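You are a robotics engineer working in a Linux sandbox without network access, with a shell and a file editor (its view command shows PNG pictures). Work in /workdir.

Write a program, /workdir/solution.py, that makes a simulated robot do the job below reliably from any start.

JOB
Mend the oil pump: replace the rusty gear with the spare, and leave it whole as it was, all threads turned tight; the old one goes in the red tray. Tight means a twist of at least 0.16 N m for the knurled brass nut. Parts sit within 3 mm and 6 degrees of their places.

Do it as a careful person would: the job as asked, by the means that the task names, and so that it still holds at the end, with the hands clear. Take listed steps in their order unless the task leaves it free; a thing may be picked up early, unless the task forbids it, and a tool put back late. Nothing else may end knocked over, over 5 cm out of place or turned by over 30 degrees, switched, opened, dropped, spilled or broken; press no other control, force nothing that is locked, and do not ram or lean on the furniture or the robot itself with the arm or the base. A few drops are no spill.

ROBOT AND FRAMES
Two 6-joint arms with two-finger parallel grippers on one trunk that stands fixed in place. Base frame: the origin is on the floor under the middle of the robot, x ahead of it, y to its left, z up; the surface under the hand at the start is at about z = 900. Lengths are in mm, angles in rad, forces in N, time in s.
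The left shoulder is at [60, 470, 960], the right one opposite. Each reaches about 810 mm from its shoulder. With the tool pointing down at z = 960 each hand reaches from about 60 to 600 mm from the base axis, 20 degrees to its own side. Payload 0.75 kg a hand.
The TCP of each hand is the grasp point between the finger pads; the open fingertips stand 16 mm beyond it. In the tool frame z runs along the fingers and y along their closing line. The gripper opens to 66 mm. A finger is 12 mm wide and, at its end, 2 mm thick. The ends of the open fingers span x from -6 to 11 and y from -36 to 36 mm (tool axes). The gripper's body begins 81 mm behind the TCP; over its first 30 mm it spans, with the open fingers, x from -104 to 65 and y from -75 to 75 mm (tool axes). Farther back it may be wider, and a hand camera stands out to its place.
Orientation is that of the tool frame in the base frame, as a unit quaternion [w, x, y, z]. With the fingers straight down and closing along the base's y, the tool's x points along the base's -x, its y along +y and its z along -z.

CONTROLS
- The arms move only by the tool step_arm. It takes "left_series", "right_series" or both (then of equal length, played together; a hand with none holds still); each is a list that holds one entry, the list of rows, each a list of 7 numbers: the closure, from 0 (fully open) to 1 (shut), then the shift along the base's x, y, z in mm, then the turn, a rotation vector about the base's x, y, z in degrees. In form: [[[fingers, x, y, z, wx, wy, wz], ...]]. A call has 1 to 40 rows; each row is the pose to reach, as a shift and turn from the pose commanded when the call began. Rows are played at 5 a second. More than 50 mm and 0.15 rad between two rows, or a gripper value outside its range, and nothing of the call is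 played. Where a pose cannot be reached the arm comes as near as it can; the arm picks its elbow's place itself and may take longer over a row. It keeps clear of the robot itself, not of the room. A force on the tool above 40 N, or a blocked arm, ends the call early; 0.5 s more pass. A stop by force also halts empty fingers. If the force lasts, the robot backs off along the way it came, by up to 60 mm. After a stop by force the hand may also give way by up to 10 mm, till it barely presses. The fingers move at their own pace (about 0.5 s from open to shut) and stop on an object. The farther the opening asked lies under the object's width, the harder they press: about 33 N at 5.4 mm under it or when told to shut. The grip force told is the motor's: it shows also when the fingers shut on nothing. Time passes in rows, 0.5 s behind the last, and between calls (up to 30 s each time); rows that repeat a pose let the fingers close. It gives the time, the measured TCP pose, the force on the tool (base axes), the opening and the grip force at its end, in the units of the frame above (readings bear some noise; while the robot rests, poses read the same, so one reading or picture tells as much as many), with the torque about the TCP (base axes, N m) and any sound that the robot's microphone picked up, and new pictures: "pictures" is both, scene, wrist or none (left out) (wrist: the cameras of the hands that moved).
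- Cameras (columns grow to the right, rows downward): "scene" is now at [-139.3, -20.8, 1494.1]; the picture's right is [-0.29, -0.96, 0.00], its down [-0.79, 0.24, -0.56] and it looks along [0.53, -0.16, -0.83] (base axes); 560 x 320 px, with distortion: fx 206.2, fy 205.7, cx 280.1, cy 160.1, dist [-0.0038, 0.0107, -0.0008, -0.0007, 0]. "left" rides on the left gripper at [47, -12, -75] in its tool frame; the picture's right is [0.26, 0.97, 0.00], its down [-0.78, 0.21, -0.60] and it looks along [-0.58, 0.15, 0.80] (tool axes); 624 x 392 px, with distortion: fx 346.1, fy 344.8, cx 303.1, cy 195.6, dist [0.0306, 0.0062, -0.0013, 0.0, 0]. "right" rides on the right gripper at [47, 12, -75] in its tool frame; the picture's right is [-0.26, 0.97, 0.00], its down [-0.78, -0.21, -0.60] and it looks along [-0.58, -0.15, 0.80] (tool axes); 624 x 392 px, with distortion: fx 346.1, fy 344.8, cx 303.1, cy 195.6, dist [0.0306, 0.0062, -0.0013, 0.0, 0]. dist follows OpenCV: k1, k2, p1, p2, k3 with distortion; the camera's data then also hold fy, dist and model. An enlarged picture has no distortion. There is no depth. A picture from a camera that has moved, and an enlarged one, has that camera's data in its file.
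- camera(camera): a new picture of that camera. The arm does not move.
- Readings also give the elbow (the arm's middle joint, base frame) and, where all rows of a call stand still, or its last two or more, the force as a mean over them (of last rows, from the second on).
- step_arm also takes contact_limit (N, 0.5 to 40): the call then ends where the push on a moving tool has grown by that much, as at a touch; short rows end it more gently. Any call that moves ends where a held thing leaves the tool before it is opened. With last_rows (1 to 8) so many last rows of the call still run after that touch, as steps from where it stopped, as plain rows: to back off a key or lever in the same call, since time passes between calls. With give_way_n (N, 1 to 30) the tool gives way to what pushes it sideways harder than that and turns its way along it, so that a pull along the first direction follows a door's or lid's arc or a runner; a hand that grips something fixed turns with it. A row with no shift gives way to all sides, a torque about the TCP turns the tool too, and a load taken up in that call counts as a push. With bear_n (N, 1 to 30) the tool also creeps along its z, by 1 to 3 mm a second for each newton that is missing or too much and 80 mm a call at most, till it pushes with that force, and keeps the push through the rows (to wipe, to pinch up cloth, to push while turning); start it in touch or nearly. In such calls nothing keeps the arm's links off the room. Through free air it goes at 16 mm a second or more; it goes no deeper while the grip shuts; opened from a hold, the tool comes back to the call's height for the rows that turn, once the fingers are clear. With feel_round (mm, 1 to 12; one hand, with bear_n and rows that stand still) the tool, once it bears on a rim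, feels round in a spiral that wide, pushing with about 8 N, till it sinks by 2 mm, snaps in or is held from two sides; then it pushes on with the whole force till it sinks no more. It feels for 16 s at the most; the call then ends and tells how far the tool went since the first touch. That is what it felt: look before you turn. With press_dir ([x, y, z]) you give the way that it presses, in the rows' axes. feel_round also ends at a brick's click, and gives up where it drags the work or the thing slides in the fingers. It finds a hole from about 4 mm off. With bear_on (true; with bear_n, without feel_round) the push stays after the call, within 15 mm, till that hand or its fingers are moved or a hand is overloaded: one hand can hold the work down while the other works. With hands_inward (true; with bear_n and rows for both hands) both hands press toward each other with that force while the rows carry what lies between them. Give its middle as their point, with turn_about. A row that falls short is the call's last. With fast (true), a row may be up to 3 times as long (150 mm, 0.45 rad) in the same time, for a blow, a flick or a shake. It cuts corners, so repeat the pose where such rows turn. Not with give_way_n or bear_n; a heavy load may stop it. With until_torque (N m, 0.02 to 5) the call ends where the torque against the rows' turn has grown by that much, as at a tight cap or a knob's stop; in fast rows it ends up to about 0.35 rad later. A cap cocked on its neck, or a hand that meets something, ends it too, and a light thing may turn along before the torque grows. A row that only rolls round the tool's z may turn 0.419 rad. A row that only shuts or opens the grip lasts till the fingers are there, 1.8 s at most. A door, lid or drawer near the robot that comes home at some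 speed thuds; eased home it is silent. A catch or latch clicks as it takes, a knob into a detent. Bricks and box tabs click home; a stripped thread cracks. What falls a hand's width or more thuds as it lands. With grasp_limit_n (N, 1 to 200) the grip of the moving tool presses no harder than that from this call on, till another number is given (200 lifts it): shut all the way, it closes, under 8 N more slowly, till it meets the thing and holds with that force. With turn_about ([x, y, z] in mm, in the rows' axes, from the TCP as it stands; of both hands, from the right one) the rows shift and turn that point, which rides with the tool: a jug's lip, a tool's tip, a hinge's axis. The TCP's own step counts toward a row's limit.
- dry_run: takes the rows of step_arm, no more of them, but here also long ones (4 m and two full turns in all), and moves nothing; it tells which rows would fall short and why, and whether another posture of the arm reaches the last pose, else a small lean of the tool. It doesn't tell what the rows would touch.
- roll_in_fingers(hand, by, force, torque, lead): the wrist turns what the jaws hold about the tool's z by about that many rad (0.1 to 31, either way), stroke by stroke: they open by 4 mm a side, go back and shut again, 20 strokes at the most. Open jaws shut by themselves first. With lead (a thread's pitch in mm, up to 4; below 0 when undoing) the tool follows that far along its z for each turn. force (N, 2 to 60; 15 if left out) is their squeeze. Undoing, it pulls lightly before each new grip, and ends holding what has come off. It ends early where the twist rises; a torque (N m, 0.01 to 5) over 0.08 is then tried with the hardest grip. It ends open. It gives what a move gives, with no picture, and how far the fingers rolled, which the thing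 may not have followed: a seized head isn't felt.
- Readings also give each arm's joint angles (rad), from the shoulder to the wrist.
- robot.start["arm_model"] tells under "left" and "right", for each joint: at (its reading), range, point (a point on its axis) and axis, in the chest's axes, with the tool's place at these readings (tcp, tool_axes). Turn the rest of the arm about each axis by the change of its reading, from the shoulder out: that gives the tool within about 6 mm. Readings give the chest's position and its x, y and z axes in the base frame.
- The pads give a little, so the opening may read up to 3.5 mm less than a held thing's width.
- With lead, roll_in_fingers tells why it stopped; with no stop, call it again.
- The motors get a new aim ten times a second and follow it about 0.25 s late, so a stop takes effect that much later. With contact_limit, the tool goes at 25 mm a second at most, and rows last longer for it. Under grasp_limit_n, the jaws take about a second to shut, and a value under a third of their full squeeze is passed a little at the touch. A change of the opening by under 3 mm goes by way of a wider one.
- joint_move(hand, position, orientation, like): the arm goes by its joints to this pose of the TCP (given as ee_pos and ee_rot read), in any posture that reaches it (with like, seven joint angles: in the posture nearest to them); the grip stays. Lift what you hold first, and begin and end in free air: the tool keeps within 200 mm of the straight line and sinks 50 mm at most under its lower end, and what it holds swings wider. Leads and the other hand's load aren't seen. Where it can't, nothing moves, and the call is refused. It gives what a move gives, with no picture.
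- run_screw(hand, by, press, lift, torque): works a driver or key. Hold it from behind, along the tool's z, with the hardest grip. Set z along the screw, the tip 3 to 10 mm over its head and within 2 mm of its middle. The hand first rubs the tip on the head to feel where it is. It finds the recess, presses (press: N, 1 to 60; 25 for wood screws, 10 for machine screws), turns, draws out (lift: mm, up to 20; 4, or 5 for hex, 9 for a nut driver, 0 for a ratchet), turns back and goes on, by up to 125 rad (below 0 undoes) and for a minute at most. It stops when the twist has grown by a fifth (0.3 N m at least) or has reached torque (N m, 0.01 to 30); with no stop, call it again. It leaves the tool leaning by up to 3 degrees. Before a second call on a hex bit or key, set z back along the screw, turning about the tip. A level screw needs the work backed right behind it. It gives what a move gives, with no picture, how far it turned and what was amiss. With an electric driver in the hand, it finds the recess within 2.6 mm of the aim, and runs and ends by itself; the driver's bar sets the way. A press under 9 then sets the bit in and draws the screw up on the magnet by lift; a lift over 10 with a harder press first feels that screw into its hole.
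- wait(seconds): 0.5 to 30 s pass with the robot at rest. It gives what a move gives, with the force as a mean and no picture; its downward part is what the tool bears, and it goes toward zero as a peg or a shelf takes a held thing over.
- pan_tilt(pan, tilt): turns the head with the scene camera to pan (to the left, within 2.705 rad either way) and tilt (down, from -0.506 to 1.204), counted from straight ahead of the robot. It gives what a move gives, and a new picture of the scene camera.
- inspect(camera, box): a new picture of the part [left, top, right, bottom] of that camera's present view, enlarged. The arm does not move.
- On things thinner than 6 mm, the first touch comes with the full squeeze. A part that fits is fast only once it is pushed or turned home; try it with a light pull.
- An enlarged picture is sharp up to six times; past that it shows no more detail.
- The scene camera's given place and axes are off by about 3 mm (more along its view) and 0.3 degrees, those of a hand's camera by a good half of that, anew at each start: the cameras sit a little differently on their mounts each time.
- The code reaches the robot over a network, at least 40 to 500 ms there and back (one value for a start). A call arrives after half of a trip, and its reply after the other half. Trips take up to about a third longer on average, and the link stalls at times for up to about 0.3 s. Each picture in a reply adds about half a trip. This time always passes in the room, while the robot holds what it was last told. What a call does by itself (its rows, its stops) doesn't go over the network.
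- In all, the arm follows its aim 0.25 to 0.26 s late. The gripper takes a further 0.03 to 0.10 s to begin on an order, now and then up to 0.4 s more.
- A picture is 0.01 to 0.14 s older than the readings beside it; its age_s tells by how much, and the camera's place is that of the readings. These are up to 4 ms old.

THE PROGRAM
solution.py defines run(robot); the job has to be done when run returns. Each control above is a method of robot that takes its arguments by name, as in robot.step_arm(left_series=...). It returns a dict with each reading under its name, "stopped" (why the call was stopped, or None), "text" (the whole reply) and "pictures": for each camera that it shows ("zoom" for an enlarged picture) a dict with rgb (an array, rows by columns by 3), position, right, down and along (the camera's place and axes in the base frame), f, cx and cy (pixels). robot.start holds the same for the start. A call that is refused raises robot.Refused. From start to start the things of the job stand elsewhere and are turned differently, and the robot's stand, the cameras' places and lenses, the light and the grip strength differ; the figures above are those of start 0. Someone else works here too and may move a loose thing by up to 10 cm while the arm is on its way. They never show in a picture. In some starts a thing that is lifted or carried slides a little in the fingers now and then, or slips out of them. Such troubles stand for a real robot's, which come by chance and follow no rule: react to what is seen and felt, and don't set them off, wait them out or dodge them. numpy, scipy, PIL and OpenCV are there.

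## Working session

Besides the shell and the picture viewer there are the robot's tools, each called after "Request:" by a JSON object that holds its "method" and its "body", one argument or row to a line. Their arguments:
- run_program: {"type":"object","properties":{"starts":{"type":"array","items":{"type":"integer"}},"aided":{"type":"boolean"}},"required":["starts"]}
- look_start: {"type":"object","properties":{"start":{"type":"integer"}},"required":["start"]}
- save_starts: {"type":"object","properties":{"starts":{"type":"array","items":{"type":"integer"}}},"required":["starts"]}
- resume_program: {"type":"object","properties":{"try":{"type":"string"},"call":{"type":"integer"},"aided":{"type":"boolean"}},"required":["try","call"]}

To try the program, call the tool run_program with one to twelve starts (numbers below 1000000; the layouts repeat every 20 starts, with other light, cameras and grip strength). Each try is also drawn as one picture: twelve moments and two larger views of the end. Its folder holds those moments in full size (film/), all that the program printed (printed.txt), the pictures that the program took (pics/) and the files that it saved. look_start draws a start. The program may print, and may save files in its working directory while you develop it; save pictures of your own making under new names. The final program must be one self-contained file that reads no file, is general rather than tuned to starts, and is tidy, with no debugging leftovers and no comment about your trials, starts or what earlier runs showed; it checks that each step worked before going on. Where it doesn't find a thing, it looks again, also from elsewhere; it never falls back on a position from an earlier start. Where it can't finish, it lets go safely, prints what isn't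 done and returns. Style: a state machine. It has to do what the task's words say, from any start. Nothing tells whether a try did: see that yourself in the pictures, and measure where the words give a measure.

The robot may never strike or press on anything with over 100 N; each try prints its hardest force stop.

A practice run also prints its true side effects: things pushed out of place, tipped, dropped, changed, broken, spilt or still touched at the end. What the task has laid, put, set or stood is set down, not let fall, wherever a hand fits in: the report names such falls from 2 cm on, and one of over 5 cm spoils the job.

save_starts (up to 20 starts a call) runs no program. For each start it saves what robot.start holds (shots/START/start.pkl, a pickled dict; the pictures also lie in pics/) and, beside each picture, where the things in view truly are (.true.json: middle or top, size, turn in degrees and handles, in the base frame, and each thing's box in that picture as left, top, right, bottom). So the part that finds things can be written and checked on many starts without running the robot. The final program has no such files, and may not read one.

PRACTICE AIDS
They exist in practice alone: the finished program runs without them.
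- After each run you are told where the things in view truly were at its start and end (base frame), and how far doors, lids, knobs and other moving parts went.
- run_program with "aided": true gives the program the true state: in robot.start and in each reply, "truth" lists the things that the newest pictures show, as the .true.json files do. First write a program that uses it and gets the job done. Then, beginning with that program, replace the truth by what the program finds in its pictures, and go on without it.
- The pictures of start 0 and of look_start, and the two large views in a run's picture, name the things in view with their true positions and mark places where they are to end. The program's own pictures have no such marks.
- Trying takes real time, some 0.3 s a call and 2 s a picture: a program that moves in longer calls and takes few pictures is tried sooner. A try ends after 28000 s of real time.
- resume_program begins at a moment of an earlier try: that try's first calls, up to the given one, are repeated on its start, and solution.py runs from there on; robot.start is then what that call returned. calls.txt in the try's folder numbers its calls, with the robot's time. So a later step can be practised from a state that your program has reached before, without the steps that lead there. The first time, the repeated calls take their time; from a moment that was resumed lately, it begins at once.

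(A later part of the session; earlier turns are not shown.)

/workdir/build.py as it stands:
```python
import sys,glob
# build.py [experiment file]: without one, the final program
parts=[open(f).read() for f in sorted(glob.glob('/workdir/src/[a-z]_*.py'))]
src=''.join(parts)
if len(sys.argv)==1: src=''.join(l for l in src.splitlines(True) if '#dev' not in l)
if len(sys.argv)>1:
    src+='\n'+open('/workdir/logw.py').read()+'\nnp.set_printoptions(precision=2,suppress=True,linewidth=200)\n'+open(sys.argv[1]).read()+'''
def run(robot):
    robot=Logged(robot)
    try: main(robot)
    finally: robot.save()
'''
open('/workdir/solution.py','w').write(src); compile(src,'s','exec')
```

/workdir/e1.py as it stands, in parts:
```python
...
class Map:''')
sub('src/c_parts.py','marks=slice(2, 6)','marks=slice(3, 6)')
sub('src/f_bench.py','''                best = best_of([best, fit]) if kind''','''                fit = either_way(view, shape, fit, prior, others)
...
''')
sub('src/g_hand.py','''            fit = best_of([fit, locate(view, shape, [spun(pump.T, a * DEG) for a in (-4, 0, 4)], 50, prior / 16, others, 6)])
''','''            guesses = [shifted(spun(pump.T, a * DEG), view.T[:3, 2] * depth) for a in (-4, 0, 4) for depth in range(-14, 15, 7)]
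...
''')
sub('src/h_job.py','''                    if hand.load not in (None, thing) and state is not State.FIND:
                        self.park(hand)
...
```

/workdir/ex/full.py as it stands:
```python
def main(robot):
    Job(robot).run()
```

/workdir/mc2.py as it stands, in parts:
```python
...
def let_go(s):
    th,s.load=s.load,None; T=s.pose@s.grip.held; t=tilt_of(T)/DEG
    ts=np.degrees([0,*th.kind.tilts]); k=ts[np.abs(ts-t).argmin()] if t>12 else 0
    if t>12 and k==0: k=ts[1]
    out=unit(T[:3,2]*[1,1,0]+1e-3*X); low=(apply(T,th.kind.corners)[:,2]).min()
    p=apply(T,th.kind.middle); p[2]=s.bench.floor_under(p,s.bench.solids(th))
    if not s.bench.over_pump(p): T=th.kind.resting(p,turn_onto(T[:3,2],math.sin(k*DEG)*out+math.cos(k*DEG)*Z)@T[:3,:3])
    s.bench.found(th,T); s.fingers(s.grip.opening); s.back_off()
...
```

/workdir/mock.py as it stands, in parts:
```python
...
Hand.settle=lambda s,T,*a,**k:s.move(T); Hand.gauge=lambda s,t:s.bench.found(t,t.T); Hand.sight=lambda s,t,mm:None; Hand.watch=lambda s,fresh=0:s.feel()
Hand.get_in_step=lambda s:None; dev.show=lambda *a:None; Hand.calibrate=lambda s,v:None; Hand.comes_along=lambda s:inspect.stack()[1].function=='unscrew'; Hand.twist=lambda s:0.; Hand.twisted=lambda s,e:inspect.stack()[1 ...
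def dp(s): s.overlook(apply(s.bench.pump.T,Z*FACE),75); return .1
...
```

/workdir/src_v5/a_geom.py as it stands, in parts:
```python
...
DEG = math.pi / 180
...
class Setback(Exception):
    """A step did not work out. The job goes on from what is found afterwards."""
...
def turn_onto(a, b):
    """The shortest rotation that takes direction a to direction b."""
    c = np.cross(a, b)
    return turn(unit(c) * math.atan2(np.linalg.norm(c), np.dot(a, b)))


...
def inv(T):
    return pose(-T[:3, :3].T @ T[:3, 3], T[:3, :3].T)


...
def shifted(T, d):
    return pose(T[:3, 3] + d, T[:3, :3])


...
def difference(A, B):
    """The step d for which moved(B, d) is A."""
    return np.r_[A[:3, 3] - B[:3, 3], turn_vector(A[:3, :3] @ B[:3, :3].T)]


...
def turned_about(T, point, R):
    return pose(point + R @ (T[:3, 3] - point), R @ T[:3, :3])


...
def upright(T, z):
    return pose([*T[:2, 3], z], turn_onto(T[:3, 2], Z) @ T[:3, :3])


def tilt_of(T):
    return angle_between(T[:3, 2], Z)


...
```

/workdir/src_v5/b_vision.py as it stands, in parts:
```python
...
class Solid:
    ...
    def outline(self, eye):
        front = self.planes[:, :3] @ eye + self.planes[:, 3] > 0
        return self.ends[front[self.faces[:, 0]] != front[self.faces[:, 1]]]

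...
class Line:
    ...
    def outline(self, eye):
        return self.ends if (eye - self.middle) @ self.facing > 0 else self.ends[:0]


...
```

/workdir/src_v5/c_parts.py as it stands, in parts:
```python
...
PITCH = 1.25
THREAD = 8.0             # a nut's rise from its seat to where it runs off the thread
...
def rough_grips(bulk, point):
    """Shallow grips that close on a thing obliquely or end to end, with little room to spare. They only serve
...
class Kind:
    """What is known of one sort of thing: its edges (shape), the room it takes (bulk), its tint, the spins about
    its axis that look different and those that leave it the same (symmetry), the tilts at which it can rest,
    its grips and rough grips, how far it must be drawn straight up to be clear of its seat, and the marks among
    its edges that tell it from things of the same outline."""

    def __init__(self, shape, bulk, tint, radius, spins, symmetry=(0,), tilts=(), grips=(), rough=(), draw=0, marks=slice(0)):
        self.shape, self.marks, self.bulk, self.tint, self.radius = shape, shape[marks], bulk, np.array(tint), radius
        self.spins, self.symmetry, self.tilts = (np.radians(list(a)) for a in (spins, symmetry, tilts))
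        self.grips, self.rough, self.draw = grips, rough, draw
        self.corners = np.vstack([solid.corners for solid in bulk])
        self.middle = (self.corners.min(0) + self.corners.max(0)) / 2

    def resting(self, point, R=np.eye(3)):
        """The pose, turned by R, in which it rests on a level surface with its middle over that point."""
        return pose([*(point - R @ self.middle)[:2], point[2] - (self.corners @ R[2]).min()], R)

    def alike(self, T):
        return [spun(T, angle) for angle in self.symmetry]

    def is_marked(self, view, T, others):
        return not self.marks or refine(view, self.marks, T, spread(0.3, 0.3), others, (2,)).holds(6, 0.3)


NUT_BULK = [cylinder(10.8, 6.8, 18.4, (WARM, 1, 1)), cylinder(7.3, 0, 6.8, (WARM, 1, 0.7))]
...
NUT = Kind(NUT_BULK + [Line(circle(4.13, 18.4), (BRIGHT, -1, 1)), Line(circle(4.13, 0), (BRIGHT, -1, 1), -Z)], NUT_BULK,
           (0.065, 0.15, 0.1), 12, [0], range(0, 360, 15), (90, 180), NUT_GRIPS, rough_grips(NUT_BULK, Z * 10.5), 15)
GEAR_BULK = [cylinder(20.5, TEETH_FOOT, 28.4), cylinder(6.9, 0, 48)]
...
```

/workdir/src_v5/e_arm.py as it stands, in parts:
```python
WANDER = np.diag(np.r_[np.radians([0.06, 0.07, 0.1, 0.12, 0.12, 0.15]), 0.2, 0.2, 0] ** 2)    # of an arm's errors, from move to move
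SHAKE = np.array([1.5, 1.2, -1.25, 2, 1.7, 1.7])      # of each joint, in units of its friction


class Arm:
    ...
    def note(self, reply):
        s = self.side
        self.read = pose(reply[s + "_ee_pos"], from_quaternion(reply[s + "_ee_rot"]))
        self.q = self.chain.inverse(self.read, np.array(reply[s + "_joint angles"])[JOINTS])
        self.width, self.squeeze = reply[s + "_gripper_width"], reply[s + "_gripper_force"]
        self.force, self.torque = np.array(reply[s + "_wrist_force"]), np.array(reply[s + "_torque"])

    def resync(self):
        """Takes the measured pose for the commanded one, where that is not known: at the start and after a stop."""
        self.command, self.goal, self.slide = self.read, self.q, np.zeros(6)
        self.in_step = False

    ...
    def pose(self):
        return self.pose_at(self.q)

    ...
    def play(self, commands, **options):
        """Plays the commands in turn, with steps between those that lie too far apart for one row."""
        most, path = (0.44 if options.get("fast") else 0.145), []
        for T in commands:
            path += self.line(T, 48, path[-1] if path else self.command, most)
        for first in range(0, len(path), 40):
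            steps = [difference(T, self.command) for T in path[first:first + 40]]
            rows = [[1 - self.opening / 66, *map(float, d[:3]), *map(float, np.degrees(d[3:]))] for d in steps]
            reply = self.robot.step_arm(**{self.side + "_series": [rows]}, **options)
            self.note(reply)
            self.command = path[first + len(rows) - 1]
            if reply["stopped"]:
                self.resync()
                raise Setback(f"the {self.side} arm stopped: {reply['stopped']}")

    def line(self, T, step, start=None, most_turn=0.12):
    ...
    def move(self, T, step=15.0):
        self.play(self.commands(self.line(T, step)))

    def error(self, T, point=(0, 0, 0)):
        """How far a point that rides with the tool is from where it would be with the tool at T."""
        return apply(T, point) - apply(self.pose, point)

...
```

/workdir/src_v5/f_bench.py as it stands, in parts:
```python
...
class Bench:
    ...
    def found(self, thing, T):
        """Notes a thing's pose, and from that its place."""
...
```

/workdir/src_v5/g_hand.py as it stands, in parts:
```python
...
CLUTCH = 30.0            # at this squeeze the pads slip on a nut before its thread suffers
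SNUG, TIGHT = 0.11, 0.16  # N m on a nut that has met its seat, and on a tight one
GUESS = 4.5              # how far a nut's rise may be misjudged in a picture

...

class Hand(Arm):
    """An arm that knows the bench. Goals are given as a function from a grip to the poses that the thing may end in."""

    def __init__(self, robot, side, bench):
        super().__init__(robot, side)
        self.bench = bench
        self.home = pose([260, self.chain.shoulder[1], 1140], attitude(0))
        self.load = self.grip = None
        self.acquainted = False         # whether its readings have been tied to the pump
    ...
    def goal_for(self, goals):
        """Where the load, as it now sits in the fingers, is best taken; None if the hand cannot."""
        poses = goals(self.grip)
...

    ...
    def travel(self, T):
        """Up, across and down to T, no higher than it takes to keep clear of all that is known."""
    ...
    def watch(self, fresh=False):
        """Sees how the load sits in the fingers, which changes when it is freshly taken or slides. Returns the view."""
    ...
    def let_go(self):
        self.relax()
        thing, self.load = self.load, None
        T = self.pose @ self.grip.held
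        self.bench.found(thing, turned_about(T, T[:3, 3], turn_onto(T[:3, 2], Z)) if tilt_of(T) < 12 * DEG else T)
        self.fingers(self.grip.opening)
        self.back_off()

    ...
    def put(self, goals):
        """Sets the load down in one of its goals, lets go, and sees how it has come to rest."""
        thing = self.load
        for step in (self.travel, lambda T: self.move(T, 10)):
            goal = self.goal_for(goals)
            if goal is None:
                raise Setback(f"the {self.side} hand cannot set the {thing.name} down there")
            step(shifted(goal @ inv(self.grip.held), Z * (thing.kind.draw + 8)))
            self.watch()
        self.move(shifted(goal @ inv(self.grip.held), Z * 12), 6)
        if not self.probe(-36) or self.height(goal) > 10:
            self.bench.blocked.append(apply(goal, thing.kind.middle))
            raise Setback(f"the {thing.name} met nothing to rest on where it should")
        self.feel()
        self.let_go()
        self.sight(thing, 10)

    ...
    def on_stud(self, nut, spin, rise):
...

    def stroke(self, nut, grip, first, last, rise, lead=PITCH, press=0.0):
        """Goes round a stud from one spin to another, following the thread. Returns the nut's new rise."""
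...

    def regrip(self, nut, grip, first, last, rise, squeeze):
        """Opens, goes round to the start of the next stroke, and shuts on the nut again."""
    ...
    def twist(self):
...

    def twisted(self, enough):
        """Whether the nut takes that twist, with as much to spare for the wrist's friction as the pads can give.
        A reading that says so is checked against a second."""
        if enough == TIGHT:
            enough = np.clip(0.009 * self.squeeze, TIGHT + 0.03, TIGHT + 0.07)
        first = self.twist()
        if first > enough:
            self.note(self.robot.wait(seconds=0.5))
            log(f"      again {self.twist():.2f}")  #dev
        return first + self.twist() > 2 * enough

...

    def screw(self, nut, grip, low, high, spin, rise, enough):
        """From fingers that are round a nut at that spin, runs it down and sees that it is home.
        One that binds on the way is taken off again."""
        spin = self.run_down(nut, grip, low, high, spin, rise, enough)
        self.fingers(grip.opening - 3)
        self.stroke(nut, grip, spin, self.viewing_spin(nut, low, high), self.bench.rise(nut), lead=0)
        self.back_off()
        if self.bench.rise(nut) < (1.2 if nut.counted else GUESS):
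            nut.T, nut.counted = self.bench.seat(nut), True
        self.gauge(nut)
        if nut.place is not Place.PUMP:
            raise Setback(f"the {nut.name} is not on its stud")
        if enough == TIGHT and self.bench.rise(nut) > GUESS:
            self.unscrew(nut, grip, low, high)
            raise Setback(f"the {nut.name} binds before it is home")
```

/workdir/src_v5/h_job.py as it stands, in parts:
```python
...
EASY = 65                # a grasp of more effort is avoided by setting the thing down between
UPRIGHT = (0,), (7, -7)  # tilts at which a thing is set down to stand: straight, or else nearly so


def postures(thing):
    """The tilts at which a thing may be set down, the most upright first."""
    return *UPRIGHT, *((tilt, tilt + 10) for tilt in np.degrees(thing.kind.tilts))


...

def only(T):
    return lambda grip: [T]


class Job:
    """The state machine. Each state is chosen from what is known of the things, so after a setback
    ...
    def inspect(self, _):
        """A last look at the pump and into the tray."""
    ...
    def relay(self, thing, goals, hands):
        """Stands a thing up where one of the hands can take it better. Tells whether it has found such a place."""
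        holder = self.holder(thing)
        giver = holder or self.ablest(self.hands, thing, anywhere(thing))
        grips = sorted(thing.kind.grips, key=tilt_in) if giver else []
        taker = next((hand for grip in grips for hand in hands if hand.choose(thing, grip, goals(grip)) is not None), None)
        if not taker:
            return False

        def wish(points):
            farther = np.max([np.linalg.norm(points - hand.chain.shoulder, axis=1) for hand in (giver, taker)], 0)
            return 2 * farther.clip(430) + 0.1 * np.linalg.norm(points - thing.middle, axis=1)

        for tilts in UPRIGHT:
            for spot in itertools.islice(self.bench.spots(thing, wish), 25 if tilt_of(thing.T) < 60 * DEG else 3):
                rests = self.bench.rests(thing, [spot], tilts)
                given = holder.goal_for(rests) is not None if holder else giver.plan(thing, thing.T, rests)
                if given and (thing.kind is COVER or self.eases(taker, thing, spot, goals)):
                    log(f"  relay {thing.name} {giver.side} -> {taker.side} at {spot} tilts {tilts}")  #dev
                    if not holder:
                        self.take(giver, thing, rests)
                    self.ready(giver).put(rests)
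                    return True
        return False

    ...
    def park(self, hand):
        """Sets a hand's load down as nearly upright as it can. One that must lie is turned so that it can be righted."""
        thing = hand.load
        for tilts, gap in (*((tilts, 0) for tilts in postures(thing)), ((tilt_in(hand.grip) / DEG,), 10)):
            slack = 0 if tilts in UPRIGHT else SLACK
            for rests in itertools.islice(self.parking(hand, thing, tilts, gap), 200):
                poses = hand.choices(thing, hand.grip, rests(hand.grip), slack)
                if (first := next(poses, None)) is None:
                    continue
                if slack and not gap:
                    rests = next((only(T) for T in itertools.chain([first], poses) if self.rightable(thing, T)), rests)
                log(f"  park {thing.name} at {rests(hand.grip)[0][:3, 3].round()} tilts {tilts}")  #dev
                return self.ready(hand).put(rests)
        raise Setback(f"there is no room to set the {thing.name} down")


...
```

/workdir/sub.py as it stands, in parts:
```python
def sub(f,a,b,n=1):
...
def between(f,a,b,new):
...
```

```bash
cd /workdir; cat > e4.py <<'E'
from sub import *
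sub('e_arm.py','''            if reply["stopped"]:
                self.resync()
                raise Setback(f"the {self.side} arm stopped: {reply['stopped']}")
''','''            if reply["stopped"] or np.linalg.norm(difference(self.command, self.read)[3:]) > ASTRAY:
                self.resync()
                raise Setback(f"the {self.side} arm stopped: {reply['stopped'] or 'it fell short of its pose'}")
''')
sub('e_arm.py','''      # of each joint, in units of its friction
''','''      # of each joint, in units of its friction
ASTRAY = 6 * DEG         # sag and friction never turn the tool so far from its command
''')
sub('c_parts.py','''the tilts at which it can rest,
    its grips and rough grips,''','''the tilts at which it can rest,
    those from which it rocks back upright, its grips and rough grips,''')
sub('c_parts.py','''    """What is known of one sort of thing: its edges (shape), the room it takes (bulk), its tint, the spins about
    its axis that look different and those that leave it the same (symmetry), the tilts at which it can rest,
    those from which it rocks back upright, its grips and rough grips, how far it must be drawn straight up to be clear of its seat, and the marks among
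    its edges that tell it from things of the same outline."""

    def __init__(self, shape, bulk, tint, radius, spins, symmetry=(0,), tilts=(), grips=(), rough=(), draw=0, marks=slice(0)):
''','''    """What is known of one sort of thing: its edges (shape), the room it takes (bulk), its tint, the spins about
    its axis that look different and those that leave it the same (symmetry), the tilts at which it can rest,
    its grips and rough grips, how far it must be drawn straight up to be clear of its seat, the marks among
    its edges that tell it from things of the same outline, and the tilts from which it rocks back upright."""

    def __init__(self, shape, bulk, tint, radius, spins, symmetry=(0,), tilts=(), grips=(), rough=(), draw=0, marks=slice(0),
                 rocks=(-7, 7)):
''')
sub('c_parts.py','self.grips, self.rough, self.draw = grips, rough, draw','self.grips, self.rough, self.draw, self.stances = grips, rough, draw, ((0,), rocks)')
sub('c_parts.py','rough_grips(NUT_BULK, Z * 10.5), 15)','rough_grips(NUT_BULK, Z * 10.5), 15,\n           rocks=(-7, 7, 13, 19))')
sub('h_job.py','''UPRIGHT = (0,), (7, -7)  # tilts at which a thing is set down to stand: straight, or else nearly so
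''','')
sub('h_job.py','return *UPRIGHT, *(','return *thing.kind.stances, *(')
sub('h_job.py','for tilts in UPRIGHT:','for tilts in thing.kind.stances:')
sub('h_job.py','0 if tilts in UPRIGHT else','0 if tilts in thing.kind.stances else')
sub('g_hand.py','''        self.bench.found(thing, turned_about(T, T[:3, 3], turn_onto(T[:3, 2], Z)) if tilt_of(T) < 12 * DEG else T)
''','''        if tilt_of(T) < (max(thing.kind.stances[-1]) + 5) * DEG:
            T = turned_about(T, T[:3, 3], turn_onto(T[:3, 2], Z))
        self.bench.found(thing, T)
''')
sub('g_hand.py','''        thing = self.load
        for step in (self.travel, lambda T: self.move(T, 10)):
            goal = self.goal_for(goals)
            if goal is None:
                raise Setback(f"the {self.side} hand cannot set the {thing.name} down there")
            step(shifted(goal @ inv(self.grip.held), Z * (thing.kind.draw + 8)))
            self.watch()
''','''        thing = self.load
        for _ in range(3):
            goal = self.goal_for(goals)
            if goal is None:
                raise Setback(f"the {self.side} hand cannot set the {thing.name} down there")
            self.travel(shifted(goal @ inv(self.grip.held), Z * (thing.kind.draw + 8)))
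            self.watch()
            if self.goal_for(only(goal)) is not None:
                break
        self.move(shifted(goal @ inv(self.grip.held), Z * (thing.kind.draw + 8)), 10)
        self.watch()
''')
sub('h_job.py','''def only(T):
    return lambda grip: [T]


''','')
sub('g_hand.py','''class Hand(Arm):''','''def only(T):
    return lambda grip: [T]


class Hand(Arm):''')
between('g_hand.py','    def twisted(self, enough):','    def screw(self','''    def sure_twist(self, enough):
        """The twist on the nut. A reading that seems to be enough is checked against a second."""
        first = self.twist()
        if first > enough:
            self.note(self.robot.wait(seconds=0.5))
            log(f"      again {self.twist():.2f}")  #dev
        return (first + self.twist()) / 2

    def run_down(self, nut, grip, low, high, spin, rise, enough):
        """Turns a nut on till its twist is enough: in long strokes while it cannot meet its seat, then in short
        steps. Where the nut rolls toward the pads' edge, they take it anew. A tight nut has to show more than
        the wrist's friction on top, and still more as long as the pads may yet give it. Returns the last spin."""
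        doubt, reached = 1.2 if nut.counted else GUESS, 0.0
        least, wanted = (enough + DRAG, enough + DRAG + 0.04) if enough == TIGHT else (enough, enough)
        while rise > -doubt - 1.5:
            self.regrip(nut, grip, spin, high, rise, CLUTCH)
            spin, rolled = high, 0.0
            while spin > low and rolled < 4:
                step = 0.15 if self.twist() > 0.06 else max(0.35, (rise - doubt) / PITCH * 2 * math.pi)
                last = max(low, spin - step)
                spin, rise = last, self.stroke(nut, grip, spin, last, rise, press=1.0 + 1.5 * (rise > THREAD - 1))
                nut.T = self.on_stud(nut, spin, rise)
                rolled = abs(self.error(nut.T @ inv(grip.held)) @ self.pose[:3, 0])
                log(f"      screw rise {rise:.2f} twist {self.twist():.2f} rolled {rolled:.1f}", self.error(nut.T @ inv(grip.held)), self.force, self.width)  #dev
                reached = max(reached, self.sure_twist(least))
                if reached > wanted:
                    return spin
            if reached > least:
                wanted -= 0.02
        raise Setback(f"the {nut.name} does not get tight")

''')
sub('g_hand.py','''GUESS = 4.5 ''','''DRAG = 0.03              # N m of the wrist's own friction
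GUESS = 4.5 ''')
sub('/workdir/mock.py',"Hand.twisted=lambda s,e:inspect.stack()[1].frame.f_locals['rise']<0","Hand.sure_twist=lambda s,e:1.*(inspect.stack()[1].frame.f_locals['rise']<0)")
sub('/workdir/mc2.py',"k=ts[np.abs(ts-t).argmin()] if t>12 else 0\n    if t>12 and k==0","lim=max(th.kind.stances[-1])+5; k=ts[np.abs(ts-t).argmin()] if t>lim else 0\n    if t>lim and k==0")
E
python e4.py; cat dev.py | head -20; grep -h "gripper_force" -o runs/020_start47/log.pkl | head -1; (python mock.py 3 13 > v/mock.txt 2>&1 &) ; python mc2.py nut 1 240; cat v/mock.txt | grep -v "picks\|park\|sweep" | tail
```

```text
import json,pickle,glob,os,sys
import numpy as np,cv2
np.set_printoptions(precision=2,suppress=True,linewidth=200)
for _f in sorted(glob.glob('/workdir/src/[a-y]_*.py')): exec(compile(open(_f).read(),_f,'exec'))
def loadpic(f):
    d=json.load(open(f[:-4]+'.json')); d['rgb']=cv2.imread(f)[:,:,::-1].copy(); return d
def draw(view,part,T,others=(),im=None,s=2,col=None):
    if im is None: im=cv2.resize((255*(view.rgb[:,:,::-1]/255.)**.8).astype(np.uint8),None,fx=s,fy=s,interpolation=cv2.INTER_CUBIC)
    e=Edges(view,part,T,others)
    if len(e.points):
        uv,n=e.image(T); n,t,w,sh=e.seek(T,2)
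        for p,q,ww,ss,w0 in zip(uv,t,w,sh,e.weight):
            c=(255,0,255) if ss==0 else (0,255,0) if ww>.3*w0 and np.linalg.norm(p-q)<1 else (0,0,255)
            cv2.circle(im,tuple(((p+.5)*s*16-8).astype(int)),14,col or c,-1,cv2.LINE_AA,4)
    return im
def grid(ims,n,out='/workdir/v/a.png',s=1):
    H=max(i.shape[0] for i in ims); W=max(i.shape[1] for i in ims)
    ims=[cv2.copyMakeBorder(i,0,H-i.shape[0],0,W-i.shape[1],cv2.BORDER_CONSTANT) for i in ims]
    while len(ims)%n: ims.append(ims[0]*0)
    m=np.vstack([np.hstack(ims[i:i+n]) for i in range(0,len(ims),n)])
015_start3 tilt 180 [158.  38.   9.] OK cpu 16  138 72 0 
015_start3 tilt 90 [ 38. -43.  64.] OK cpu 24  138 72 0 
015_start0 tilt 90 [ 144. -130.   11.] OK cpu 20  90 -60 0 
015_start1 tilt 90 [62. 63. 22.] FAIL cpu 12  {'!! no hand can take the nut 4 as it lies'}
015_start4 tilt 90 [ 90. -31.  22.] OK cpu 8  -60 0 
015_start3 tilt 180 [134.   8.   9.] OK cpu 15  138 72 0 
015_start4 tilt 90 [-26.  26.  64.] OK cpu 12  0 ROUGH 72 0 
015_start3 tilt 90 [19. 43. 64.] OK cpu 15  -90 48 0 
015_start6 tilt 90 [43. -7. 64.] OK cpu 19  0 ROUGH -60 12 
015_start3 tilt 90 [38. 18. 64.] OK cpu 20  0 ROUGH 72 0 
015_start4 tilt 90 [151.   4.  11.] OK cpu 13  0 ROUGH 54 0 
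015_start1 tilt 90 [ 79. -27.  22.] FAIL cpu 16  {'!! no hand can take the nut 3 as it lies'}
015_start3 tilt 90 [ 24. -27.  64.] OK cpu 14  0 ROUGH -36 0 
015_start1 tilt 90 [140. -16.  11.] OK cpu 13  -90 54 0 
015_start1 tilt 90 [53. -6. 64.] OK cpu 12  -54 6 
015_start4 tilt 90 [110.   3.  11.] OK cpu 15  0 ROUGH -54 0 
[((90, False), 2), ((90, True), 12), ((180, True), 2)]
###### 3
  relay rusty gear right -> left at [290. -40. 900.] tilts (0,)
  relay spare left -> right at [260. -20. 900.] tilts (0,)
The pump is mended and the rusty gear is in the red tray.
   sim 1080 cpu 38 worst (5.8, 'right', array([ 440., -230.,  943.]))
###### 13
  relay nut 1 right -> left at [340. 100. 900.] tilts (0,)
  relay nut 4 right -> left at [340. 100. 900.] tilts (0,)
The pump is mended and the rusty gear is in the red tray.
   sim 1340 cpu 45 worst (13.7, 'left', array([ 366.,  -32., 1009.]))grep: runs/020_start47/log.pkl: binary file matches
```

```bash
cd /workdir; python build.py ex/full.py; rm -rf src_v6; cp -r src src_v6
```

```text
(no output)
```

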